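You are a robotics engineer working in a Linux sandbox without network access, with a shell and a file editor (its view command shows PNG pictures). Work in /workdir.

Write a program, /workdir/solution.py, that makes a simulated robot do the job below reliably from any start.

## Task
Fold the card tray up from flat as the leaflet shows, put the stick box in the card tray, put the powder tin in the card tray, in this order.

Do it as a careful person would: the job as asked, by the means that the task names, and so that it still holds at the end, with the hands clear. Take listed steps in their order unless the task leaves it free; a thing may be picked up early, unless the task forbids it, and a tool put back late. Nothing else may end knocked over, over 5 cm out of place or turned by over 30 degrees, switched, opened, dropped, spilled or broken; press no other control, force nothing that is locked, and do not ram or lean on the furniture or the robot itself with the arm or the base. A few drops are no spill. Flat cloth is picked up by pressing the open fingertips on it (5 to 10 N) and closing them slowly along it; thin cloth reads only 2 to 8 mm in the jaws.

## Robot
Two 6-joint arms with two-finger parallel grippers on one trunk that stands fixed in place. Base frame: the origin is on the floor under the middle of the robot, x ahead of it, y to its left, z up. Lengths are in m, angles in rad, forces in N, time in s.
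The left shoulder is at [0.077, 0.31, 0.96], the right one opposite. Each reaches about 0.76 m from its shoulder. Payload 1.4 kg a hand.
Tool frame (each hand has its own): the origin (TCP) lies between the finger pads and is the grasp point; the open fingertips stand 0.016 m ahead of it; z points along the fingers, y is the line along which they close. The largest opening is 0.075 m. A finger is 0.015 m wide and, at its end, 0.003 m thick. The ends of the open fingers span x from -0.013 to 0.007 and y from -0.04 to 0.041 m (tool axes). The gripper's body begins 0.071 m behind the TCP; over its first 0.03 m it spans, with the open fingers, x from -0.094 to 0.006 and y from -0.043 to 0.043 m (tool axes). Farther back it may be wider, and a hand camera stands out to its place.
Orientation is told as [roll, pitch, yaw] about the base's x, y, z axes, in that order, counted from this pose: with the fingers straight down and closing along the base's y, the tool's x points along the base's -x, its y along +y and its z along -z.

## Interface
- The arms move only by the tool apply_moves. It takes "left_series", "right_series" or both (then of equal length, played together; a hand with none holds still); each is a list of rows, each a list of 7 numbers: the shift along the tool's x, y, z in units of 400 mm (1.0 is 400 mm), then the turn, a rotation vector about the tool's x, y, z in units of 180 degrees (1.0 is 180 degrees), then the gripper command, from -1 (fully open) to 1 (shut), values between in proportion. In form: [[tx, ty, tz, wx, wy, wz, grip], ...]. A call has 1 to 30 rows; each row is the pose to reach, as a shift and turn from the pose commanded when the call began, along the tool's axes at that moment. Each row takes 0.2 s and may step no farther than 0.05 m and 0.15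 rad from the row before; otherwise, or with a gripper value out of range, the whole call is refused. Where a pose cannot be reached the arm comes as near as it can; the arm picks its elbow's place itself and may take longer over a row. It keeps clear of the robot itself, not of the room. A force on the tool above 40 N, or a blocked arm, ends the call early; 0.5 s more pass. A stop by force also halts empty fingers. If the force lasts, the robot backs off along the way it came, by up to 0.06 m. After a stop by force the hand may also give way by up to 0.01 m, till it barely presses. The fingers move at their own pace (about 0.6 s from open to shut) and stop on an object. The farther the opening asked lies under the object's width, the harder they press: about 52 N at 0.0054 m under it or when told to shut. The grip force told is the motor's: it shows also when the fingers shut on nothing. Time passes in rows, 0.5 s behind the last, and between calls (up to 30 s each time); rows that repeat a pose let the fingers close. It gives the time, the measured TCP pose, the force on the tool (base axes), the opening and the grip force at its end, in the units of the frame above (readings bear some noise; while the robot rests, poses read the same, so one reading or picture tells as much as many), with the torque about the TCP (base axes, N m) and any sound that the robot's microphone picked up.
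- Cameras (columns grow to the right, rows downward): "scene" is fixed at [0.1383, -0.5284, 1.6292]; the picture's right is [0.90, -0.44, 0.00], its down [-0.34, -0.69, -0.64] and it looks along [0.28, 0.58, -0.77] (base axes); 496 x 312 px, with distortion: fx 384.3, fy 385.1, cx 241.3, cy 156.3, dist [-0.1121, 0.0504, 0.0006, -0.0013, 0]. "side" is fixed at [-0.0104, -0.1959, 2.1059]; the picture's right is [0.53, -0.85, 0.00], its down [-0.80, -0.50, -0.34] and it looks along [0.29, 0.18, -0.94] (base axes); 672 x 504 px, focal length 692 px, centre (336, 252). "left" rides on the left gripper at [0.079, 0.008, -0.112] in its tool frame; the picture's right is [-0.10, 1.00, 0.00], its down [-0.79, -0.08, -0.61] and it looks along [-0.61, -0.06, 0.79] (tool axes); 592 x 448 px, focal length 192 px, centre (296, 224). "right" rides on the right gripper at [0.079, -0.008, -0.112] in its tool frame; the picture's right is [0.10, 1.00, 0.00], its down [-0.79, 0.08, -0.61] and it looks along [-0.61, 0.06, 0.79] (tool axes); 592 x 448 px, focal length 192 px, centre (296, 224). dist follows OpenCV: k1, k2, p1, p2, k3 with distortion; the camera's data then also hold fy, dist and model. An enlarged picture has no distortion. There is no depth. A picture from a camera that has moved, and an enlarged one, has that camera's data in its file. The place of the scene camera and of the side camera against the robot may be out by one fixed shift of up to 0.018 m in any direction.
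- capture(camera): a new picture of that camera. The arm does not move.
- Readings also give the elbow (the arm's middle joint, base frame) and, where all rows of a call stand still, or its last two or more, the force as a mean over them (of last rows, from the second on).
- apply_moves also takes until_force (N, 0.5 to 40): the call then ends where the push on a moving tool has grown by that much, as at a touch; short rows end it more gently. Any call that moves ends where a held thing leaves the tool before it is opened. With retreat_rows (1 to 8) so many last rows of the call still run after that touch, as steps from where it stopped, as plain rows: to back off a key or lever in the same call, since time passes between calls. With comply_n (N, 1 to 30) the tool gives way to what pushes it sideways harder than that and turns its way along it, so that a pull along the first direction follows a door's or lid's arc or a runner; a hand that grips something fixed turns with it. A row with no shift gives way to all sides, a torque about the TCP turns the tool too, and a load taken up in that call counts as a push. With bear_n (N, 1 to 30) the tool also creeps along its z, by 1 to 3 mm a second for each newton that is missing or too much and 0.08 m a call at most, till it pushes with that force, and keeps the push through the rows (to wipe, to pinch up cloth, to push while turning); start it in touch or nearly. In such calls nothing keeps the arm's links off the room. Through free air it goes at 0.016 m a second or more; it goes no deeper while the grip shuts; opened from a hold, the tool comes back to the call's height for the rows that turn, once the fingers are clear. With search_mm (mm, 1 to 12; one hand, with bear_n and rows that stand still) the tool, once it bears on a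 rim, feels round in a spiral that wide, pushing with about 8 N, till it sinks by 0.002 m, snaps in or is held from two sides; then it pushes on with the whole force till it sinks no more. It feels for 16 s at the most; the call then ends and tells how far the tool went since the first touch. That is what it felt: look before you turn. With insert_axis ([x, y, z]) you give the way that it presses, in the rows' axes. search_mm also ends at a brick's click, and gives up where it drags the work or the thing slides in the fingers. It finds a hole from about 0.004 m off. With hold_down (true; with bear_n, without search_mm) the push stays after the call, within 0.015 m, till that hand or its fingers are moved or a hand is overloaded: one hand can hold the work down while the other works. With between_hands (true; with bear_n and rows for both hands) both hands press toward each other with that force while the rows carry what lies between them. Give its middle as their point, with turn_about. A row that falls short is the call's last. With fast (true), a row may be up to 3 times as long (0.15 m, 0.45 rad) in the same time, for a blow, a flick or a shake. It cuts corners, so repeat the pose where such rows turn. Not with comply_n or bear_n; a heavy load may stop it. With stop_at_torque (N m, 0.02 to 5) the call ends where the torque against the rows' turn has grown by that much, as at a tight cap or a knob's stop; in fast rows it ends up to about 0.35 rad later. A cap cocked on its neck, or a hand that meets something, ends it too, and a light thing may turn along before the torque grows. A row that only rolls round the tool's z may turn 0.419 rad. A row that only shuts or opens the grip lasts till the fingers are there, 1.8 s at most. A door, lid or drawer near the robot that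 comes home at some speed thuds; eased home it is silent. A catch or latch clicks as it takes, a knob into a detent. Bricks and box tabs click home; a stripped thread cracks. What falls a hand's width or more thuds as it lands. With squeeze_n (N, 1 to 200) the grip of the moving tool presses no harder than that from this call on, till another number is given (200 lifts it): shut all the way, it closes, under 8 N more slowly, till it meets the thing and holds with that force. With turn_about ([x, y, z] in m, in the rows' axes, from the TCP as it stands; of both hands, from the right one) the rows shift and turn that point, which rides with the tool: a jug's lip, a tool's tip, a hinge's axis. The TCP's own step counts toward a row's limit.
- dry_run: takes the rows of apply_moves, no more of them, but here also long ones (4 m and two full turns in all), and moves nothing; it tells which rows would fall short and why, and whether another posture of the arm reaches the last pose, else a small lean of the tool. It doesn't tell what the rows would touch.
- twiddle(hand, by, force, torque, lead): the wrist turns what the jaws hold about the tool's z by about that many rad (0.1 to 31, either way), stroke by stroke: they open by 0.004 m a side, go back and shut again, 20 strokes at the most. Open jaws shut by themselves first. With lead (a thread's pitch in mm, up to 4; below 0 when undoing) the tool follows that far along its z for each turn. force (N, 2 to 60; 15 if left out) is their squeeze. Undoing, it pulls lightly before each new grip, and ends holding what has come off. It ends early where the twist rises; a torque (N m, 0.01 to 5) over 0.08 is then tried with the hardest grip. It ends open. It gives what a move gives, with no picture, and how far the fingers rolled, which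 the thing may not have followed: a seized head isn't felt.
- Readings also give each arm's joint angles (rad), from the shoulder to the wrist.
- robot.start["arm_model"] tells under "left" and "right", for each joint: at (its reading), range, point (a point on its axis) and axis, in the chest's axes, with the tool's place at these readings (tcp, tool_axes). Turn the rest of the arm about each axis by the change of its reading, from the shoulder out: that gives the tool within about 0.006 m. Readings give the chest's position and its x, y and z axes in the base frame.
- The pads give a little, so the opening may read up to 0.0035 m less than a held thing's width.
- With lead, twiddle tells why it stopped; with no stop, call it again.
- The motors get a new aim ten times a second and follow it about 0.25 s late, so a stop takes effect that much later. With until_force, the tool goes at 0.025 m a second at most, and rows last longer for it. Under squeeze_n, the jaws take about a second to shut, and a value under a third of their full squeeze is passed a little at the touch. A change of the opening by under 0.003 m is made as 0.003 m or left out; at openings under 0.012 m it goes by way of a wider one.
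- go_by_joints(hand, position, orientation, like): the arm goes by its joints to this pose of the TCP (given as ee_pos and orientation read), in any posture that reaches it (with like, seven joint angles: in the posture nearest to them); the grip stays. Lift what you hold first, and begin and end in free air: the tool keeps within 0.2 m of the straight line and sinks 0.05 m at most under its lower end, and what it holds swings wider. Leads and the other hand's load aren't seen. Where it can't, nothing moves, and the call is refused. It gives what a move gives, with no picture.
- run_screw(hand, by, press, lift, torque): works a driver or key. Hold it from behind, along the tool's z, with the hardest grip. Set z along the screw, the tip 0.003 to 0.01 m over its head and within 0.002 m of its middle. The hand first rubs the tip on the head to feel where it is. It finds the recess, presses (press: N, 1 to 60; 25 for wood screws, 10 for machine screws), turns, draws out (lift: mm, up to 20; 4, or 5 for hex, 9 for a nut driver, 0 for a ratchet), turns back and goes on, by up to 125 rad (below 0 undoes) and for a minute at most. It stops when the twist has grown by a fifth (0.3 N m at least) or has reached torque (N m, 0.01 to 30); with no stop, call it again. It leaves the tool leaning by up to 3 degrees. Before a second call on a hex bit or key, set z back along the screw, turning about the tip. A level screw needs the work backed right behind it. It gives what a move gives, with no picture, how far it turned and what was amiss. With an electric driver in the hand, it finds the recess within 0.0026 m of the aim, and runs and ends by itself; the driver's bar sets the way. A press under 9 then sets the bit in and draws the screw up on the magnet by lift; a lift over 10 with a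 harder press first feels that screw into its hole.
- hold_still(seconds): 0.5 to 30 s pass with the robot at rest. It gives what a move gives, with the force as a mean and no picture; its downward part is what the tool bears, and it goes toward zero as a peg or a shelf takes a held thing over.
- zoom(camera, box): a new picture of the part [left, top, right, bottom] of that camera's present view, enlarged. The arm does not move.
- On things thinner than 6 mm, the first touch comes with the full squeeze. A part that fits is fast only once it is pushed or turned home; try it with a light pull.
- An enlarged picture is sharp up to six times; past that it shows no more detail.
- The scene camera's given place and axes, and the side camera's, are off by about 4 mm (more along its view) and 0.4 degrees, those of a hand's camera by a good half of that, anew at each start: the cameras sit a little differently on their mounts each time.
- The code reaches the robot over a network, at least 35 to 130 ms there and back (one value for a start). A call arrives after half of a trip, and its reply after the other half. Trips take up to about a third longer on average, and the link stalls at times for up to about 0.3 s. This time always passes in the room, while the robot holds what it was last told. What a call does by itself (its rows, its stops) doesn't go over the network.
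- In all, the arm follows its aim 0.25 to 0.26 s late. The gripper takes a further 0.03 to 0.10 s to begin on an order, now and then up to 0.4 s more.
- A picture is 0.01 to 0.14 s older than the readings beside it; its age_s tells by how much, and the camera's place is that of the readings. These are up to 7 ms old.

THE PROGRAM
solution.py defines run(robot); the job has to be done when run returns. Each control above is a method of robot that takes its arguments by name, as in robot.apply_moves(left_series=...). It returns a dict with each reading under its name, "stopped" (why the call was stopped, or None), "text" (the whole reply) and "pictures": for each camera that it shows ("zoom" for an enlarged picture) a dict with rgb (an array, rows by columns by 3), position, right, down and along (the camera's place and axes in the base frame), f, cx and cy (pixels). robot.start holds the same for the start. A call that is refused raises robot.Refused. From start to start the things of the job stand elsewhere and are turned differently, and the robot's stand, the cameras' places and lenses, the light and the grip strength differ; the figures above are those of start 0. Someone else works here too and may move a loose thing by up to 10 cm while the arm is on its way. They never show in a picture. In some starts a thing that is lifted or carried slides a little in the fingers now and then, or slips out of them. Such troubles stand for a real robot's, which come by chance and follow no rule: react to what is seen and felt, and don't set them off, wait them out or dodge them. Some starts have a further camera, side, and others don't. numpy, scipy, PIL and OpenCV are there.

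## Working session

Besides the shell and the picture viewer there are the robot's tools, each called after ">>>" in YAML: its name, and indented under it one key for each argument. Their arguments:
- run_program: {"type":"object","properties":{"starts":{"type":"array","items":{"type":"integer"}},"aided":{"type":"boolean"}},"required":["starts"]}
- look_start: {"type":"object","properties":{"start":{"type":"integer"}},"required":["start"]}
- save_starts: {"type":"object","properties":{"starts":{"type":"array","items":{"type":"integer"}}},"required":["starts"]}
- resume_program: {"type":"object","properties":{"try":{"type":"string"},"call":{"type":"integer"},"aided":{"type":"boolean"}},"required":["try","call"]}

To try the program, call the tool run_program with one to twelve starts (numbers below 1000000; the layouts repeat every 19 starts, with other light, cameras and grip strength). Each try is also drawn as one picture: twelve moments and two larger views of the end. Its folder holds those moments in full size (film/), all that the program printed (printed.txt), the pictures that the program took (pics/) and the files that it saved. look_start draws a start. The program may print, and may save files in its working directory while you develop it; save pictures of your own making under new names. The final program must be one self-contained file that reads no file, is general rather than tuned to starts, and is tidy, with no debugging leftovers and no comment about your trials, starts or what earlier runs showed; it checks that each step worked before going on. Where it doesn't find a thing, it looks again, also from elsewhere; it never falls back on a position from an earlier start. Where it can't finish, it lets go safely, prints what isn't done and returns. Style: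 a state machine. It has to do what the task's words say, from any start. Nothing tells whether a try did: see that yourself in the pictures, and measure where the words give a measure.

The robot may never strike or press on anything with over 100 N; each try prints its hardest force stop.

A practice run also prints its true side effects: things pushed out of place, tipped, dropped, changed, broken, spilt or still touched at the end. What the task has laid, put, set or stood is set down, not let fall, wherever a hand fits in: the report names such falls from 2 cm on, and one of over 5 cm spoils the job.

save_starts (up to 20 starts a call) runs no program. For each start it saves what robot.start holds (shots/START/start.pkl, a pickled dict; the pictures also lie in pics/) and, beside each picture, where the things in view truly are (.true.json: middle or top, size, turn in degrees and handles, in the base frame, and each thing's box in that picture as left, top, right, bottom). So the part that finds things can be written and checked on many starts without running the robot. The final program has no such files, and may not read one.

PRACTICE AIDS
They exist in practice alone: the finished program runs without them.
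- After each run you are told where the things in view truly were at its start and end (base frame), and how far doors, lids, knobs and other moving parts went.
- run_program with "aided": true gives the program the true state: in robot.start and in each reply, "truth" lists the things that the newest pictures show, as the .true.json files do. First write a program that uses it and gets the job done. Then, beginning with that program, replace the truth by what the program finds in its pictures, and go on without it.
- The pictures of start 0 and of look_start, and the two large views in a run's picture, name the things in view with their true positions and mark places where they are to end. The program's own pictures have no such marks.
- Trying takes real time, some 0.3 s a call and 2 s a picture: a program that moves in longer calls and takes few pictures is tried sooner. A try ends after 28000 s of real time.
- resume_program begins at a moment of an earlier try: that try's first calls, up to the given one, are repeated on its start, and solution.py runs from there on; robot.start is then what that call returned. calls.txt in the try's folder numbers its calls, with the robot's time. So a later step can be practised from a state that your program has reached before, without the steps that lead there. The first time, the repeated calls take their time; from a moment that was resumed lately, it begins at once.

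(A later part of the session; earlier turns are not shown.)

```bash
cd /workdir && cat src/a_geom.py
```

```text
"""Folds the card tray up from flat, then puts the stick box and the powder tin in it.

One hand pins the tray's floor while the other catches a flap by its edge and folds it well past
square, because the creases spring back. Strokes are written in the tray's frame, in mm: u to the
right along the long walls, v away from the robot, z up from the table.
"""
import contextlib
import itertools
import math
import re
from collections import Counter, namedtuple

import cv2
import numpy as np
from scipy.linalg import block_diag
from scipy.spatial.distance import cdist
from scipy.spatial.transform import Rotation

LEFT, RIGHT = HANDS = ('left', 'right')
END = {LEFT: -1, RIGHT: 1}
OTHER = {LEFT: RIGHT, RIGHT: LEFT}
U, V, Z = np.eye(3)
DOWN = np.diag([-1.0, 1.0, -1.0])
TIP = np.array([-5.0, 0.0, 16.0])
OPEN = 75.0
GENTLE, FIRM = 10, 200


class Trouble(Exception):
    """A step went wrong; the hands have to let go and look again."""


def vec(*values):
    return np.array(values, float)


def turn(rotvec):
    return Rotation.from_rotvec(rotvec).as_matrix()


def rotvec(matrix):
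    return Rotation.from_matrix(matrix).as_rotvec()


def yawed(degrees):
    return turn(Z * math.radians(degrees))


def apply(matrices, vectors):
    return (matrices @ vectors[..., None])[..., 0]


def unit(vectors):
    return vectors / (np.linalg.norm(vectors, axis=-1, keepdims=True) + 1e-12)


def heading(direction):
    return math.degrees(math.atan2(direction[1], direction[0]))


def swung(start, toward, degrees):
    """The direction that lies so many degrees from `start` on the way to `toward`."""
    return start * math.cos(math.radians(degrees)) + toward * math.sin(math.radians(degrees))


def stance(web, lean=(0, 0, 0)):
    """Fingers down, their web heading `web` degrees, the wrist tipped along `lean` (degrees)."""
    return turn(np.cross(Z, np.radians(lean))) @ yawed(web) @ DOWN


# ---------------------------------------------------------------------------------- the arms

UPPER_ARM, FOREARM, FOREARM_BEND, WRIST = 0.264, 0.2522, 0.2402, 0.0706
WRIST_TO_TCP = vec(0.0445, 0, 0.1679)
SHOULDER = {LEFT: vec(0.06, 0.3, 0.96), RIGHT: vec(0.06, -0.3, 0.96)}
JOINT_LOW = vec(-2.5, -1.536, 0.45, -1.536, -1.536, -2.059)
JOINT_HIGH = vec(2.5, 2.059, 3.054, 1.536, 1.536, 2.059)
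JOINT_STIFFNESS = vec(80, 80, 80, 10, 10, 10)
JOINT_STICKING = np.radians([0.3, 0.85, 0.5, 0.6, 0.55, 0.55])

# Balls that cover a hand: x, y, z and radius in tool mm, and which way each slides as it opens.
FINGER_BALLS = [(x, side * y, z, r, side) for x, y, z, r in (
    (-5, 2, 10, 6), (-10, 4, -8, 11), (-8, 8, -32, 12), (-28, 8, -32, 12),
    (-8, 15, -58, 14), (-50, 12, -56, 14), (-86, 18, -64, 13)) for side in (1, -1)]
HAND_BALLS = np.array(
    FINGER_BALLS
    + [(x, side * 71, -70, 11, -side) for x in (-19, -52, -85) for side in (1, -1)]
    + [(x, side * 32, -90, 17, 0) for x in (-14, -47, -80) for side in (1, -1)]
    + [(-44.5, 0, -120, 31, 0), (-44.5, 0, -160, 31, 0), (84, 0, -128, 20, 0), (35, 0, -135, 12, 0)], float)
RADII = np.r_[HAND_BALLS[:, 3], 30, 28, 28, 40, 40, 40, 40, 44] / 1000


def joints(hand, pos, rot):
    """Joint angles for TCP poses; a pose out of reach gives angles out of range."""
    w = pos - rot @ WRIST_TO_TCP - SHOULDER[hand]
    base = np.arctan2(w[..., 1], w[..., 0])
    c, s = np.cos(base)[..., None], np.sin(base)[..., None]
    ahead, across = c * rot[..., 0, :] + s * rot[..., 1, :], c * rot[..., 1, :] - s * rot[..., 0, :]
    pitch = np.arctan2(ahead[..., 2], rot[..., 2, 2]) % (2 * math.pi)
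    out = np.hypot(w[..., 0], w[..., 1]) - 0.02 - WRIST * np.sin(pitch)
    up = w[..., 2] - WRIST * np.cos(pitch)
    stretch = (out ** 2 + up ** 2 - UPPER_ARM ** 2 - FOREARM ** 2) / (2 * UPPER_ARM * FOREARM)
    bend = np.arccos(np.clip(stretch, -1, 1)) - 3 * np.maximum(stretch - 1, 0)
    lift = np.arctan2(out, up) - np.arctan2(FOREARM * np.sin(bend), UPPER_ARM + FOREARM * np.cos(bend))
    elbow = bend + FOREARM_BEND
    return np.stack([base, lift, elbow, pitch - lift - elbow, np.arcsin(np.clip(across[..., 2], -1, 1)),
                     np.arctan2(-across[..., 0], across[..., 1])], -1)


def limbs(hand, q):
    """For joint angles: a point on each joint's axis, the axes, and the TCP's pose."""
    q = np.moveaxis(q, -1, 0)[..., None]
    ahead = np.cos(q[0]) * U + np.sin(q[0]) * V
    across = np.cos(q[0]) * V - np.sin(q[0]) * U

    def along(angle):
        return ahead * np.sin(angle) + Z * np.cos(angle)

    pitch = q[1] + q[2] + q[3]
    base = SHOULDER[hand] + 0 * ahead
    shoulder = base + 0.02 * ahead
    elbow = shoulder + UPPER_ARM * along(q[1])
    cuff = elbow + FOREARM * along(q[1] + q[2] - FOREARM_BEND)
    wrist = cuff + WRIST * along(pitch)
    x, z = along(pitch + math.pi / 2), along(pitch) * np.cos(q[4]) + across * np.sin(q[4])
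    y = np.cross(z, x)
    rot = np.stack([x * np.cos(q[5]) - y * np.sin(q[5]), x * np.sin(q[5]) + y * np.cos(q[5]), z], -1)
    return (np.stack([base, shoulder, elbow, cuff, wrist, wrist], -2),
            np.stack([Z + 0 * z, across, across, across, -x, -z], -2), wrist + rot @ WRIST_TO_TCP, rot)


def strained(hand, q, wrench):
    """The angles to ask of the soft joints so that they stand at q while the tool gives that wrench."""
    points, axes, pos, _ = limbs(hand, q)
    torque = apply(np.cross(axes, pos[..., None, :] - points), wrench[..., :3]) + apply(axes, wrench[..., 3:])
    return q + torque / JOINT_STIFFNESS


def fault_slopes(hand, pos, rot):
    """How a hand's fingertips shift (mm) and turn (degrees) against their reading with each fault of the arms.

    An arm has 18 faults: a passing shift and turn, a steady shift and turn, and an offset of each joint.
    """
    points, axes = limbs(hand, joints(hand, pos, rot))[:2]
    swing = np.cross(axes, np.radians(1000 * (pos - points) + rot @ TIP))
    return np.kron([hand == each for each in HANDS], np.hstack([np.eye(6), np.eye(6), np.hstack([swing, axes]).T]))


def joint_room(q):
    return np.minimum(q - JOINT_LOW, JOINT_HIGH - q).min(-1)


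def arm_balls(hand, q, opening):
    """Centres of the balls that cover the hand and the forearm."""
    points, axes, pos, rot = limbs(hand, q)
    local = HAND_BALLS[:, :3] + (np.asarray(opening)[..., None] * HAND_BALLS[:, 4] / 2)[..., None] * V
    elbow, cuff, wrist = (points[..., k:k + 1, :] for k in (2, 3, 4))
    motor = cuff + (wrist - cuff) * vec([1.1], [1.05], [0.7]) + axes[..., 4:5, :] * vec([0.044], [0.081], [0.081])
    return np.concatenate([pos[..., None, :] + local @ np.swapaxes(rot, -1, -2) / 1000, motor,
                           elbow + (cuff - elbow) * np.linspace(0.2, 1.08, 5)[:, None]], -2)


def arm_covers(hand, q, opening, margin):
    """Clouds of points round the convex parts of an arm: each finger, the gripper, then the rest."""
    spokes = unit(np.array(list(itertools.product((-1, 0, 1), repeat=3))))
    clouds = arm_balls(hand, q, opening)[:, None] + (RADII + margin)[:, None, None] * spokes
    parts = np.s_[0:14:2, 1:14:2, 14:26, 26:28, 28:30, 30:33, 33:]
    return [clouds[part].reshape(-1, 3) for part in parts]


def arm_gap(balls, others):
    """Least distance between one arm's balls and any of the other arm's postures."""
    others = others.reshape(-1, 3)
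    apart = cdist(balls.reshape(-1, 3), others) - np.resize(RADII, len(others))
    return (apart.min(-1).reshape(balls.shape[:-1]) - RADII).min(-1)


Goal = namedtuple('Goal', 'pos rot opening wrench', defaults=(np.zeros(6),))


class Arms:
    """Moves the hands, aiming past each goal by what the soft, sticky joints will lose."""

    def __init__(self, robot):
        self.robot, self.reading = robot, robot.start
        self.goal, self.sent, self.sticking = {}, {}, {}
        self.squeeze, self.clicks = dict.fromkeys(HANDS, FIRM), 0
        for hand in HANDS:
            self.settle(hand, Goal(*self.pose(hand), OPEN))

    def call(self, control, **arguments):
        try:
            reply = getattr(self.robot, control)(**arguments)
        except self.robot.Refused as refusal:
            raise Trouble(f'{control} was refused: {refusal}') from None
        if 'left_ee_pos' in reply:
            self.reading = reply
        self.clicks += str(reply.get('heard')).count('click')
        return reply

    def pose(self, hand):
        rot = Rotation.from_euler('xyz', self.reading[hand + '_orientation']).as_matrix()
        return vec(*self.reading[hand + '_ee_pos']), rot @ DOWN

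    def opening(self, hand):
        return min(max(1000 * self.reading[hand + '_grip_width'], 0), OPEN)

    def settle(self, hand, goal):
        self.goal[hand] = self.sent[hand] = goal
        self.sticking[hand] = np.zeros(6)

    @staticmethod
    def line(a, b, pace):
        """Rows from one goal straight to the next, `pace` mm apart at most."""
        spin = rotvec(a.rot.T @ b.rot)
        count = math.ceil(max(1, 1000 * np.linalg.norm(b.pos - a.pos) / pace,
                              np.linalg.norm(spin) / min(0.14, pace / 90) + np.linalg.norm((b.wrench - a.wrench)[:3]) / 3))
        return [Goal(a.pos + (b.pos - a.pos) * k, a.rot @ turn(spin * k), b.opening,
                     a.wrench + (b.wrench - a.wrench) * k) for k in np.arange(1, count + 1) / count]

    def aim(self, hand, goal):
        before, q = (joints(hand, g.pos, g.rot) for g in (self.goal[hand], goal))
        self.goal[hand] = goal
        self.sticking[hand] = np.clip(self.sticking[hand] + (q - before) / 0.004, -1, 1)
        q = strained(hand, q, goal.wrench) + self.sticking[hand] * JOINT_STICKING
        return Goal(*limbs(hand, np.clip(q, JOINT_LOW, JOINT_HIGH))[2:], goal.opening)

    def play(self, hand, rows):
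        path = [self.sent[hand]]
        for goal in rows:
            path += self.line(path[-1], self.aim(hand, goal), 45)
        for first in range(1, len(path), 30):
            start, aims = path[first - 1], path[first:first + 30]
            series = [np.r_[start.rot.T @ (g.pos - start.pos) / 0.4, rotvec(start.rot.T @ g.rot) / math.pi,
                            1 - 2 * g.opening / OPEN].tolist() for g in aims]
            reply = self.call('apply_moves', **{hand + '_series': series}, squeeze_n=self.squeeze[hand])
            self.sent[hand] = aims[-1]
            misses = re.findall(r'short by ([\d.]+) m and ([\d.]+) rad', reply['text'])
            if reply['stopped'] or any(float(shift) > 0.006 or float(spin) > 0.12 for shift, spin in misses):
                for each in HANDS:
                    self.settle(each, Goal(*self.pose(each), self.opening(each) * (self.sent[each].opening > 0)))
                raise Trouble(f'the {hand} arm stopped short: {reply["stopped"] or "out of reach"}')

    def nudge(self, hand, shift=0 * Z, opening=None, pace=15):
        """Stops pushing and moves by `shift` mm."""
        goal = self.goal[hand]
        to = Goal(goal.pos + shift / 1000, goal.rot, goal.opening if opening is None else opening)
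        self.play(hand, self.line(goal, to, pace))

    def anchor(self, hand):
        """Rows are relative to a command that stops and releases can shift; this sets it again."""
        pos, rot = self.sent[hand][:2]
        self.call('go_by_joints', hand=hand, position=pos.tolist(), like=self.reading[hand + '_joint angles'],
                  orientation=Rotation.from_matrix(rot @ DOWN).as_euler('xyz').tolist())

    def holds(self, hand):
        return self.goal[hand].opening == 0 and self.opening(hand) > 0.8


# ---------------------------------------------------------------------------------- the tray

CARD = 3.0
FLOOR_U, FLOOR_V, EAR_U = 108.3, 66.4, 104.8
WALL, OUTER, TOP, INNER = 58.7, 58.05, 6.7, 57.25
FLAP = OUTER + TOP + INNER
EAR_OUTLINE = ((0, 3.9), (0, 56.9), (38.8, 54.2), (63.4, 41.1), (63.4, 7.6), (59.7, 3.9))
FLAPS = {su: [(name, su) for name in ('outer', 'top', 'inner')] for su in (-1, 1)}
PARTS = [[('wall', sv)] for sv in (-1, 1)] + [[('ear', su, sv)] for su in (-1, 1) for sv in (-1, 1)] + list(FLAPS.values())
HINGES = sum(PARTS, [])

Frame = namedtuple('Frame', 'pos rot')
Block = namedtuple('Block', 'pos rot half')
Panel = namedtuple('Panel', 'corners axes')


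def panels(folds):
    """The blank's panels, in the tray's frame and in metres, for fold angles in degrees."""
    found = {}

    def add(name, origin, flat, up, angle, hinge, outline):
        axes = np.array([swung(flat, up, angle), hinge, swung(flat, up, angle + 90)]).T
        found[name] = Panel((origin + Z * CARD / 2 + np.array(outline) @ axes[:, :2].T) / 1000, axes)

    def strip(length, root, end):
        return (0, root), (length, end), (length, -end), (0, -root)

    add(('floor',), -U * FLOOR_U, U, Z, 0, V, strip(2 * FLOOR_U, FLOOR_V, FLOOR_V))
    for sv in (-1, 1):
        rise, inward = (swung(sv * V, Z, folds['wall', sv] + more) for more in (0, 90))
        add(('wall', sv), sv * V * FLOOR_V, sv * V, Z, folds['wall', sv], U, strip(WALL, 106.2, 106.2))
        for su in (-1, 1):
            root = vec(su * EAR_U, sv * FLOOR_V, 0)
            add(('ear', su, sv), root, su * U, inward, folds['ear', su, sv], rise, EAR_OUTLINE)
    for su in (-1, 1):
        origin, angle = su * U * FLOOR_U, 0
        for name, length, root, end in (('outer', OUTER, 68, 68), ('top', TOP, 64.3, 64), ('inner', INNER, 64, 61.3)):
            angle += folds[name, su]
            add((name, su), origin, su * U, Z, angle, V, strip(length, root, end))
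            origin = origin + swung(su * U, Z, angle) * length
    return found


def panel_blocks(tray, folds):
    """Blocks, in the base frame, round the panels that stand off the table."""
    blocks = {}
    for name, (corners, axes) in panels(folds).items():
        if corners[:, 2].max() > 0.01:
            low, high = (corners @ axes).min(0), (corners @ axes).max(0)
            blocks[name] = Block(tray.pos + tray.rot @ axes @ (low + high) / 2, tray.rot @ axes, (high - low) / 2)
    return blocks


def block_gap(points, block):
    outside = np.abs((points - block.pos) @ block.rot) - block.half
    return np.linalg.norm(np.maximum(outside, 0), axis=-1) + np.minimum(outside.max(-1), 0)
```

```bash
cd /workdir && cat src/c_plan.py
```

```text
# ---------------------------------------------------------------------------------- strokes

# `point` (tool mm) goes to `at` (tray mm) at `pace` mm a row, pushes with `force`, then waits.
Way = namedtuple('Way', 'at stance opening point force pace wait', defaults=(TIP, 0 * Z, 20, 0))
Stroke = namedtuple('Stroke', 'cost hand ways')
Plan = namedtuple('Plan', 'score room hand ways pin')
NO_ERROR = np.zeros(6)
BASE = Frame(0 * Z, np.eye(3))
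FINGER_FLEX = 0.8
PIN_FORCE = 20
CARD_FRICTION = 0.4
ROOMY = 20
TRUNK = Block(0.835 * Z, np.eye(3), vec(0.158, 1, 0.028)), Block(1.1 * Z, np.eye(3), vec(0.125, 1, 0.25))
# Points on the two edges of the shut fingers, from their tip.
BLADE = np.array([(x, side * (3 + up / 10 + up ** 2 / 330), -up) for up in range(0, 50, 4)
                  for x in (7 + up / 18, -8 - up * 0.95) for side in (1, -1)])


def goal_of(tray, way, error=NO_ERROR):
    """The pose to ask of a hand whose fingertips lie off their reading by `error`."""
    rot, force = turn(-np.radians(error[3:])) @ tray.rot @ way.stance, way.force @ tray.rot.T
    flex = FINGER_FLEX * (force - rot[..., 2] * (force * rot[..., 2]).sum(-1, keepdims=True))
    tips = (way.at + apply(way.stance, TIP - way.point)) @ tray.rot.T + flex
    return Goal(tray.pos + (tips - rot @ TIP - error[:3]) / 1000, rot, way.opening,
                np.concatenate([force, np.cross(apply(rot, way.point) / 1000, force)], -1))


def stacked(ways):
    return Way(*map(np.array, zip(*ways)))


def fingertip(hold, toward, opening):
    """The tip's gripping edge on the finger that lies to that side."""
    return TIP + V * np.sign(hold[:, 1] @ toward) * opening / 2


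def catch_ways(hinge, out, length, hold, press, swing):
    """Gets a finger under a flat edge and swings it up to 30 degrees.

    The fingertip lands on the table, slides lightly up to the edge and presses down beside it. It carries
    the edge by friction, far enough for the crease to keep some of the bend, and then takes a deeper bite.
    """
    point = fingertip(hold, out, OPEN)

    def beside(ahead, up, push=0, down=0, pace=20):
        return Way(hinge + out * (length + ahead) + Z * up, hold, OPEN, point, -Z * down - out * push, pace)

    def carry(angle, pace, push=press, lift=1, wait=0):
        ray = swung(out, Z, angle)
        force = lift * swung(out, Z, angle + 90) - push * ray
        return Way(hinge + ray * length, hold, OPEN, point, force, pace, wait)

    return [beside(10, 90), beside(10, 12), beside(9, -2, pace=2), beside(9, 0, 0, 6),
            beside(0, -3, 9, 1, 1), beside(0, -1, 9, 0, 0.5), beside(0, -3, 5, 12), beside(0, -3, press, 5, 2),
            carry(0.8, 1), carry(6, 4), carry(swing * 0.6, 8, wait=3), carry(swing, 8, wait=3),
            carry(swing / 2, 8, lift=0), carry(8, 8, 0, 0), beside(10, 16, pace=8), beside(10, 5, pace=5),
            beside(0, 5, press - 1, pace=3), carry(10, 4, press - 1), carry(20, 8, press - 1), carry(30, 8, 4)]


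def slide_strokes(shift):
    """Draws the flat blank along under pressed fingertips; it trails straight behind them."""
    way_out = unit(shift)
    spot = way_out / max(abs(way_out[0]) / 100, abs(way_out[1]) / 90) + 2 * Z
    for hand, web, lean in itertools.product(HANDS, range(0, 181, 30), (0, 15)):
        def at(point, force=0 * Z, pace=15):
            return Way(point, stance(web, lean * way_out), 0, TIP, force, pace)

        yield Stroke(lean / 5, hand, [at(spot + 85 * Z), at(spot + 12 * Z), at(spot, pace=2), at(spot, -10 * Z),
                                      at(spot, 4.5 * way_out - 10 * Z), at(spot + shift, 4.5 * way_out - 10 * Z, 6),
                                      at(spot + shift), at(spot + shift + 85 * Z)])


def lift_strokes(sv):
    """Swings the floor up by this wall's edge, about the far wall's crease, and grips the wall."""
    out = sv * V
    for hand, u, side in itertools.product(HANDS, (75, 50, 20), (0, 12, 24)):
        hold = turn(V * END[hand] * math.radians(side)) @ stance(90 + 90 * END[hand], 5 * out)
        hinge = vec(END[hand] * u, -sv * FLOOR_V, 0)
        ways = catch_ways(hinge, out, 2 * FLOOR_V + WALL, hold, 7, 28)
        ways += [Way(hinge + out * ahead + Z * up, hold, opening, fingertip(hold, out, opening), -out * push, 7, wait)
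                 for ahead, up, opening, push, wait in ((143, 124, OPEN, 3, 0), (115, 140, OPEN, 1.5, 0),
                                                        (110, 124, OPEN, 1.5, 0), (108, 124, 30, 1.5, 0),
                                                        (82, 124, 0, 1, 6))]
        yield Stroke(side / 5, hand, ways)


def lifted_floor(tray, sv):
    """The block that the blank fills at the top of the lift."""
    rot = tray.rot @ turn(sv * U * math.radians(52))
    return Block(tray.pos + sv * (0.1 * rot[:, 1] - FLOOR_V / 1000 * tray.rot[:, 1]), rot, vec(0.234, 0.07, 0.002))


def drag_strokes(folds):
    """Grips a long wall, to move the tray by it."""
    for hand, sv, u, side in itertools.product(HANDS, (-1, 1), (0, 45), (0, 15, 30)):
        grip = Way(vec(END[hand] * u, sv * FLOOR_V, 24), stance(90 + 90 * END[hand], END[hand] * side * U), 0, pace=3, wait=0.5)
        ways = [Way(grip.at + 22 * sv * V + up * Z, grip.stance, OPEN) for up in (66, 0)]
        yield Stroke(side / 5 + u / 20 + abs(folds['wall', sv] - 90) / 2, hand, ways + [grip])


def wall_strokes(sv, folds):
    """Pushes a long wall right over. The finger rises with the edge, which would jam on it otherwise."""
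    out, start = sv * V, folds['wall', sv]
    for hand, u, side, lean, gap in itertools.product(HANDS, (80, 55, 30), (0, 15), (10, 0, -10), (OPEN, 36)):
        hold = turn(V * END[hand] * math.radians(side)) @ stance(90 + 90 * END[hand], lean * out)

        def touch(angle, radius, shift, push=0, opening=OPEN, wait=0):
            at = vec(END[hand] * u, sv * FLOOR_V, 2) + radius * swung(out, Z, angle) + shift[0] * out + shift[1] * Z
            return Way(at, hold, opening, fingertip(hold, out, opening),
                       push * swung(out, Z, angle + 90 + max(angle - 120, 0) / 2), 7 if push else 15, wait)

        bite = min(22, WALL * math.sin(math.radians(start)) - 1)
        ways = [touch(start, WALL, (14, 65)), touch(start, WALL, (14, -bite)), touch(start, WALL, (1, -bite), 0.5)]
        ways += [touch(angle, WALL, (1, -min(bite, 16)), 2.5) for angle in (35, 50, 70) if angle > start + 5]
        ways += [touch(90, 42, (2, 0), 3.5, gap), touch(115, 42, (2, 0), 4.5, gap), touch(135, 42, (1, 1), 6, gap),
                 touch(149, 42, (1, 1), 15, gap, 15), touch(130, 42, (1, 1), 3, gap), touch(105, 42, (2, 2), 0, gap),
                 touch(90, 45, (18, 0), 0, gap), touch(90, 95, (18, 0), 0, gap)]
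        yield Stroke(side / 5 + (10 - lean) / 5, hand, ways)


def ear_strokes(su, sv, folds, depth):
    """Sweeps an ear in with shut fingers. A touch low down and far out is best: it spares the wall."""
    rise, inward = (swung(sv * V, Z, min(folds['wall', sv], 90) + more) for more in (0, 90))
    root, start = vec(su * EAR_U, sv * FLOOR_V, 0) + 24 * rise, folds['ear', su, sv]
    for web, side, back in itertools.product(range(120, -31, -30), (0, 15, 30), (-8, 0, 12, 24)):
        hold, ways, cost = stance(90 + su * web, (su * side, -back, 0)), [], side / 30 + abs(back) / 24
        blade = BLADE @ hold.T
        blade = blade[blade[:, 2] < 28]
        path = [(start, 14, 66, 0), (start, 14, 0, 0)] + [(angle, 0, 0, 0) for angle in np.linspace(start, 105, 5)]
        for angle, clear, up, wait in path + [(128, 0, 0, 0), (depth, 0, 0, 10), (125, 0, 0, 0), (100, 3, 0, 0),
                                              (80, 8, 0, 0), (80, 8, 66, 0)]:
            along, push = (swung(su * U, inward, angle + more) for more in (0, 90))
            touch = blade[(blade @ push).argmax()]
            at = root + (50 - touch @ along / 2) * along - push * (touch @ push + clear) + Z * up
            ways.append(Way(at, hold, 0, force=push * (not clear), pace=12, wait=wait))
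            cost += (touch[2] / 20 + touch @ push / 8) * (angle < 40) + max(-touch @ along - 12, 0) / 20
        yield Stroke(cost, LEFT if su < 0 else RIGHT, ways)


def end_stances(su, side):
    for back in (0, 10, 20, 30):
        yield back / 4, turn(U * math.radians(back)) @ stance(90, su * side * U)


def on_flap(su, outer, bend, along, off=0):
    """A point of an inner wall, `off` mm before the face that ends up inside the tray."""
    out, top = su * U, min(0.7 * bend, 90)
    return (out * FLOOR_U + Z * CARD / 2 + OUTER * swung(out, Z, outer) + TOP * swung(out, Z, outer + top)
            + along * swung(out, Z, outer + bend) + off * swung(out, Z, outer + bend - 90))


def raise_strokes(su):
    """Scoops an end flap up, stands it against the long walls and breaks its upper crease."""
    out = su * U
    for lean, (cost, upright) in itertools.product((25, 15), end_stances(su, 0)):
        def push(at, force=0, wait=0, lean=lean):
            hold = turn(su * V * math.radians(lean)) @ upright
            return Way(at, hold, OPEN, fingertip(hold, out, OPEN), -out * force, 8 if force else 15, wait)

        def under(angle, bite, clear=0):
            return out * (FLOOR_U + clear) + FLAP * swung(out, Z, angle) - bite * swung(Z, out, lean)

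        ways = [push(under(14, 26, 22) + 80 * Z), push(under(14, 26, 22) + 6 * Z), push(under(14, 26), 1.5)]
        ways += [push(under(angle, bite), 1.5) for angle, bite in ((28, 24), (45, 22), (60, 24), (75, 28))]
        ways += [push(on_flap(su, 88, 12, 25, 2), 2, lean=10), push(on_flap(su, 90, 35, 25, 2), 4, lean=5),
                 push(on_flap(su, 90, 60, 30, 2), 3, 12, 5), push(on_flap(su, 70, 45, 30, 2), lean=5),
                 push(on_flap(su, 50, 30, 30, 12), lean=5), push(on_flap(su, 50, 30, 30, 12) + 50 * Z, lean=5)]
        yield Stroke(cost + (25 - lean) / 2, LEFT if su < 0 else RIGHT, ways)


def roll_strokes(su, folds):
    """Rolls the inner wall over with one finger, then pinches the double wall till its tabs take."""
    out, outer, bend = su * U, folds['outer', su], folds['top', su] + folds['inner', su]
    for cost, upright in end_stances(su, 0):
        def press(outer, bend, off=2, shift=0 * Z, down=0, opening=66, pace=6, along=40, push=0):
            hold = turn(su * V * math.radians(np.clip(115 - outer - bend, 0, 15))) @ upright
            return Way(on_flap(su, outer, bend, along, off) + shift, hold, opening, fingertip(hold, -out, opening),
                       -down * Z - push * out, pace)

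        overhang = max(0, (INNER - 28) * math.cos(math.radians(outer + bend)))
        ways = [press(outer, bend, 2, (overhang + clear) * out + up * Z, pace=15, along=28)
                for clear, up in ((24, 55), (24, 0), (3, 0))]
        for slope, along in ((100, 28), (130, 30), (155, 34), (175, 38)):
            risen = min(outer + 0.48 * (slope - outer - bend), 86)
            if slope > outer + bend:
                ways.append(press(risen, slope - risen, down=1, along=along, push=1))
        ways += [press(86, 112, down=4), press(86, 126, down=4, opening=56)]
        ways += [press(87, 137, 1, down=3, opening=44, pace=4), press(88, 146, 1, down=3, opening=38, pace=4)]
        ways.append(Way(out * (FLOOR_U - 3.3) + Z * 19, upright, 0, pace=8, wait=3))
        yield Stroke(cost, LEFT if su < 0 else RIGHT, ways)


def seat_strokes(su):
    """Presses on a double wall's ridge with both fingertips, which drives its tabs home."""
    hand = LEFT if su < 0 else RIGHT
    for side in (0, 12):
        ridge = Way(vec(su * 104, 0, 62), stance(90 + 90 * su, su * side * U), 40, pace=2)
        above, near = (ridge._replace(at=ridge.at + up * Z, pace=15) for up in (40, 10))
        yield Stroke(side / 3, hand, [above, near, ridge, ridge._replace(force=-26 * Z, wait=6), ridge, above])


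def carry_strokes(name, start, end):
    """Takes the box or the tin from one frame to another: four ways to pick it up, four to set it down."""
    headings = range(0, 360, 180 if name == BOX else 30)
    askew = itertools.product((0, -20, 20, -40, 40), (0, -15, 15)) if name == BOX else [(0, 0)]
    for hand, web, pitch, (skew, roll) in itertools.product(HANDS, headings, (0, -15, 15, -30, -45), askew):
        pitched = turn(V * math.radians(pitch))
        hold = start.rot @ yawed(web + skew) @ turn(U * math.radians(roll)) @ pitched @ DOWN
        point = TIP - (7 if name == BOX else 14) * Z
        middle, loose = Z * (SIZES[name][2] / 2 + 1 + abs(roll) / 4), SIZES[name][1] + 16
        ways = [Way(start.pos + middle + up * Z, hold, opening, point, pace=pace, wait=wait)
                for up, opening, pace, wait in ((75, OPEN, 20, 0), (0, OPEN, 8, 0.5), (0, 0, 8, 1), (95, 0, 10, 0))]
        for end_web in headings[::1 if name == BOX else 3]:
            hold, down = end.rot @ yawed(end_web) @ pitched @ DOWN, end.pos + middle
            yield Stroke(abs(pitch) / 5 + abs(skew) / 4 + abs(roll) / 2, hand, ways + [
                Way(down + 95 * Z, hold, 0, point), Way(down + 12 * Z, hold, 0, point, pace=10),
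                Way(down, hold, 0, point, -2 * Z, 2), Way(down, hold, loose, point, wait=1),
                Way(down + 95 * Z, hold, loose, point, pace=10)])


def pin_ways(across):
    """The ways to pin the card, on lines along the tray that lie at these v."""
    leans = [0 * U] + [tip * swung(U, V, toward) for tip in (14, 28, 40) for toward in range(-210, 31, 30)]
    ways = []
    for web, lean, opening in itertools.product(range(-30, 211, 30), leans, (0, 40)):
        hold = stance(web, lean)
        if opening == 0 or abs(hold[2, 1]) > 0.3:
            point = fingertip(hold, -Z, opening)
            ways += [Way(vec(u, v, 2), hold, opening, point, -PIN_FORCE * Z)
                     for u in (-80, -50, -20, 0, 20, 50, 80) for v in across]
    return stacked(ways)


def wall_grips(sides, angle):
    """The ways to hold a long wall at this angle, pressing the tray down by it."""
    ways = []
    for sv, web, side, u in itertools.product(sides, (-1, 1), (-25, -12, 0, 12), (-90, -80, -70, -50, -20, 10, 40)):
        hold = turn(U * sv * math.radians(angle - 90)) @ stance(90 - 90 * web, web * side * U)
        ways.append(Way(vec(web * u, sv * FLOOR_V, 0) + 30 * swung(sv * V, Z, angle), hold, 0, TIP, -14 * Z))
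    return stacked(ways)


FLOOR_PINS = pin_ways((-40, -20, 0, 20))
WALL_PINS = {sv: pin_ways([sv * (FLOOR_V + 25)]) for sv in (-1, 1)}


def same_hold(pins, pin):
    return (abs(pins.at - pin.at) < 4).all(-1) & (abs(pins.stance - pin.stance) < 0.1).all((-1, -2)) & (pins.opening == pin.opening)


def hardest_push(ways):
    return max(ways, key=lambda way: np.linalg.norm(way.force[:2]))


def pin_grip(pins, ways):
    """For each pin, in hundredths, how much of the tray's friction on the table the stroke leaves."""
    push = hardest_push(ways)
    spread = np.hypot(FLOOR_U, FLOOR_V) - (pins.at[:, 0] / 13) ** 2
    twist = np.cross(push.at - pins.at, push.force)[:, 2] / spread
    return 100 - 100 * np.hypot(twist, np.linalg.norm(push.force[:2]) / 3) / (CARD_FRICTION * PIN_FORCE)


def own_room(q, balls):
    """How far, in mm, an arm is from the trunk and its limits; a joint's degree counts as two."""
    trunk = (np.minimum(*(block_gap(balls, block) for block in TRUNK)) - RADII)[..., :len(HAND_BALLS)].min(-1)
    return np.minimum(1000 * trunk, 2 * np.degrees(joint_room(q)))


def between(start, end, share):
    return Frame(start.pos + (end.pos - start.pos) * share, start.rot @ turn(rotvec(start.rot.T @ end.rot) * share))


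def footprint(name, place):
    return place.pos[..., None, :] + TOPS[name].points * (1, 1, 0) @ place.rot.T / 1000


class World:
    """What is known of the tray and of what stands round it."""

    def __init__(self):
        self.tray = self.bench = None
        self.folds = dict.fromkeys(HINGES, 0.0)
        self.things, self.rims = {}, []

    def latched(self, su):
        outer, top, inner = (self.folds[hinge] for hinge in FLAPS[su])
        return outer > 78 and top + inner > 160

    def folded(self):
        return self.latched(-1) and self.latched(1)

    def wall_angle(self):
        """Long walls are held a little short of upright, which lifts their ears, till an end ties them."""
        return 90 if self.latched(-1) or self.latched(1) else 86

    def fast_folds(self):
        """The folds that keep their angle whatever brushes them: of latched ends, and of ends never bent."""
        folds = {}
        for su, flap in FLAPS.items():
            if self.latched(su):
                folds |= dict.fromkeys(flap + [('ear', su, -1), ('ear', su, 1)], 90.0)
            elif sum(self.folds[hinge] for hinge in flap) < 8:
                folds |= dict.fromkeys(flap, 0.0)
        return folds

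    def on_table(self, points):
        """How far inside the table's edges these points are."""
        return np.min([1 + 0 * points[..., 0]] + [(rim.pos - points) @ rim.rot[:, 1] for rim in self.rims], 0)

    def before_leaflet(self, points):
        leaflet = self.things[LEAFLET]
        return block_gap(points, Block(leaflet.pos + 0.3 * leaflet.rot[:, 1], leaflet.rot, leaflet.half + 0.3 * V))

    def in_tray(self, place):
        """A place on the table, in the tray's frame."""
        return Frame((place.pos - self.tray.pos) @ self.tray.rot * (1000, 1000, 0), self.tray.rot.T @ place.rot)

    def packed(self, name):
        corners = (footprint(name, self.things[name]) - self.tray.pos) @ self.tray.rot
        return (abs(corners[:, :2]) < (0.105, 0.07)).all()

    def off_bench(self):
        """How far, in mm, the tray's ends are from where it is best worked on."""
        return 1000 * max(math.dist(*(f.pos + 0.15 * su * f.rot[:, 0] for f in (self.tray, self.bench))) for su in (-1, 1))

    def out_of_the_way(self, points, bench):
        """The gap from these points to the blank on its way to the bench, and to the fingers at its ends."""
        blocks = [Block(*between(self.tray, bench, share), half) for share in (0.35, 0.7, 1)
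                  for half in (vec(0.234, 0.066, 1), vec(0.162, 0.122, 1))]
        blocks.append(Block(bench.pos + 0.02 * bench.rot[:, 1], bench.rot, vec(0.28, 0.04, 1)))
        return np.min([block_gap(points, block) for block in blocks], (0, -1))

    def choose_bench(self):
        """The place for folding: square before the robot, on the table, and clear of other things."""
        def cost(bench):
            def ring(u, v):
                return bench.pos + grid(0 * Z, 1, 1, 1, 0) * (u, v, 0) @ bench.rot.T

            reach = max(math.dist(SHOULDER[hand][:2], (bench.pos + bench.rot @ (0.08 * END[hand], 0.066, 0))[:2]) for hand in HANDS)
            awkward = np.r_[(bench.pos[:2] - (0.385, 0)) / (0.035, 0.05), heading(bench.rot[:, 1]) / 12,
                            np.minimum([(0.515 - reach) / 0.006, self.on_table(ring(0.11, 0.085)).min() / 0.015,
                                        (self.before_leaflet(ring(0.16, 0.125)).min() - 0.03) / 0.006], 0)]
            return awkward @ awkward + 2 * len(self.in_the_way(bench, 0.012))

        places = grid(vec(0.41, 0, self.tray.pos[2]), 0.015, 0.09, 0.12, 0)
        benches = sorted((Frame(pos, yawed(yaw)) for pos in places for yaw in range(-114, -65, 6)), key=cost)
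        self.bench = next((bench for bench in benches[:40]
                           if all(self.free_place(name, bench)[0] > 0.01 for name in self.in_the_way(bench))), benches[0])

    def in_the_way(self, bench, gap=0.004):
        return [name for name in SIZES if self.out_of_the_way(footprint(name, self.things[name]), bench) < gap]

    def free_place(self, name, bench):
        """The room at the nearest place on the table where this thing is out of the way, and that place."""
        thing, other = self.things[name], self.things[TIN if name == BOX else BOX]
        places, found = grid(thing.pos, 0.01, 0.35, 0.2, 0), []
        for yaw in range(-90, 90, 15) if name == BOX else [0]:
            points = footprint(name, Frame(places, yawed(yaw) @ thing.rot))
            room = np.min([self.out_of_the_way(points, bench), self.on_table(points).min(-1) - 0.005,
                           block_gap(points, Block(*self.tray, vec(0.234, 0.125, 1))).min(-1) + 0.01,
                           self.before_leaflet(points).min(-1) - 0.03, block_gap(points, other).min(-1) - 0.03,
                           places[:, 0] - 0.25, 0.62 - places[:, 0]], 0)
            scores = np.minimum(room, 0.03) - np.linalg.norm(places - thing.pos, axis=1) / 30 - abs(yaw) / 30000
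            found.append((scores.max(), Frame(places[scores.argmax()], yawed(yaw) @ thing.rot)))
        return max(found, key=lambda entry: entry[0])

    def postures(self, hand, ways, obstacles):
        """The room that the arm has at each way, and its balls there, as it stands and as it is aimed."""
        goal = goal_of(self.tray, ways)
        q = joints(hand, goal.pos, goal.rot)
        q = np.stack([q, strained(hand, q, goal.wrench)])
        balls = arm_balls(hand, q, goal.opening)
        return np.minimum(self.room(q[0], balls[0], obstacles), own_room(q[1], balls[1])), balls

    def obstacles(self, touched=()):
        """Blocks to keep clear of, each with the first ball that has to, and a gap that it is let off."""
        blocks = self.things | panel_blocks(self.tray, self.folds)
        return [(block, len(FINGER_BALLS) * (name in touched), 0.01 * (name in self.folds)) for name, block in blocks.items()]

    def room(self, q, balls, obstacles):
        """How freely an arm stands, in mm."""
        gaps = [(balls[..., 2] - RADII - self.tray.pos[2])[..., 8:]]
        gaps += [(block_gap(balls, block) - RADII + slack)[..., first:] for block, first, slack in obstacles]
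        return np.minimum(1000 * np.concatenate(gaps, -1).min(-1), own_room(q, balls))

    def plan(self, strokes, pins=None, swept=(), touched=HINGES, held=None):
        """The stroke, and the place for the other hand to pin the tray, that leave most room."""
        ranked, obstacles = [], self.obstacles(touched)
        for cost, hand, ways in strokes:
            room, balls = self.postures(hand, stacked(ways), obstacles)
            pressed = [self.tray.pos + self.tray.rot @ way.at / 1000 for way in ways if way.at[2] < 0]
            ranked.append((min(room.min(), ROOMY, *(1000 * self.on_table(point) for point in pressed)), cost, hand, ways, balls))
        ranked.sort(key=lambda entry: entry[1] - entry[0])
        if pins is None:
            room, cost, hand, ways, _ = ranked[0]
            return Plan(room - cost, room, hand, ways, None)
        best, known = Plan(-math.inf, None, None, None, None), {}
        pins = pins._replace(force=pins.force - hardest_push(ways).force * vec(1, 1, 0) / 2)
        costs = 8 * np.linalg.norm(pins.stance[:, :2, 2], axis=1) + np.abs(pins.at - pins.at.mean(0)) @ vec(0.025, 0.07, 0)
        costs -= 8 * same_hold(pins, held) if held else 0
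        obstacles = self.obstacles(HINGES[:2] if pins.at[0, 2] > 20 else ()) + [(block, 0, 0.01) for block in swept]
        for room, cost, hand, ways, balls in ranked[:12]:
            if room - cost - costs.min() <= best.score:
                break
            if hand not in known:
                known[hand] = self.postures(OTHER[hand], pins, obstacles)
            free, pinning = known[hand]
            nearest = balls[1, np.argmax(END[hand] * balls[1, :, :len(HAND_BALLS), 1].mean(-1))]
            free = np.min([np.minimum(free, room), pin_grip(pins, ways) / 2, 1000 * arm_gap(pinning[0], nearest),
                           END[hand] * (hardest_push(ways).at[0] - pins.at[:, 0]),
                           1000 * self.on_table(self.tray.pos + pins.at @ self.tray.rot.T / 1000)], 0)
            order = np.argsort(costs - free)
            for some in np.array_split(order, len(order) // 40)[:40]:
                if free[some[0]] - costs[some[0]] - cost <= best.score:
                    break
                rooms = np.minimum(free[some], 1000 * arm_gap(pinning[:, some], balls).min(0))
                pick = np.argmax(rooms - costs[some])
                if rooms[pick] - costs[some[pick]] - cost > best.score:
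                    pin = Way(*(field[some[pick]] for field in pins))
                    best = Plan(rooms[pick] - costs[some[pick]] - cost, rooms[pick], hand, ways, pin)
        return best
```

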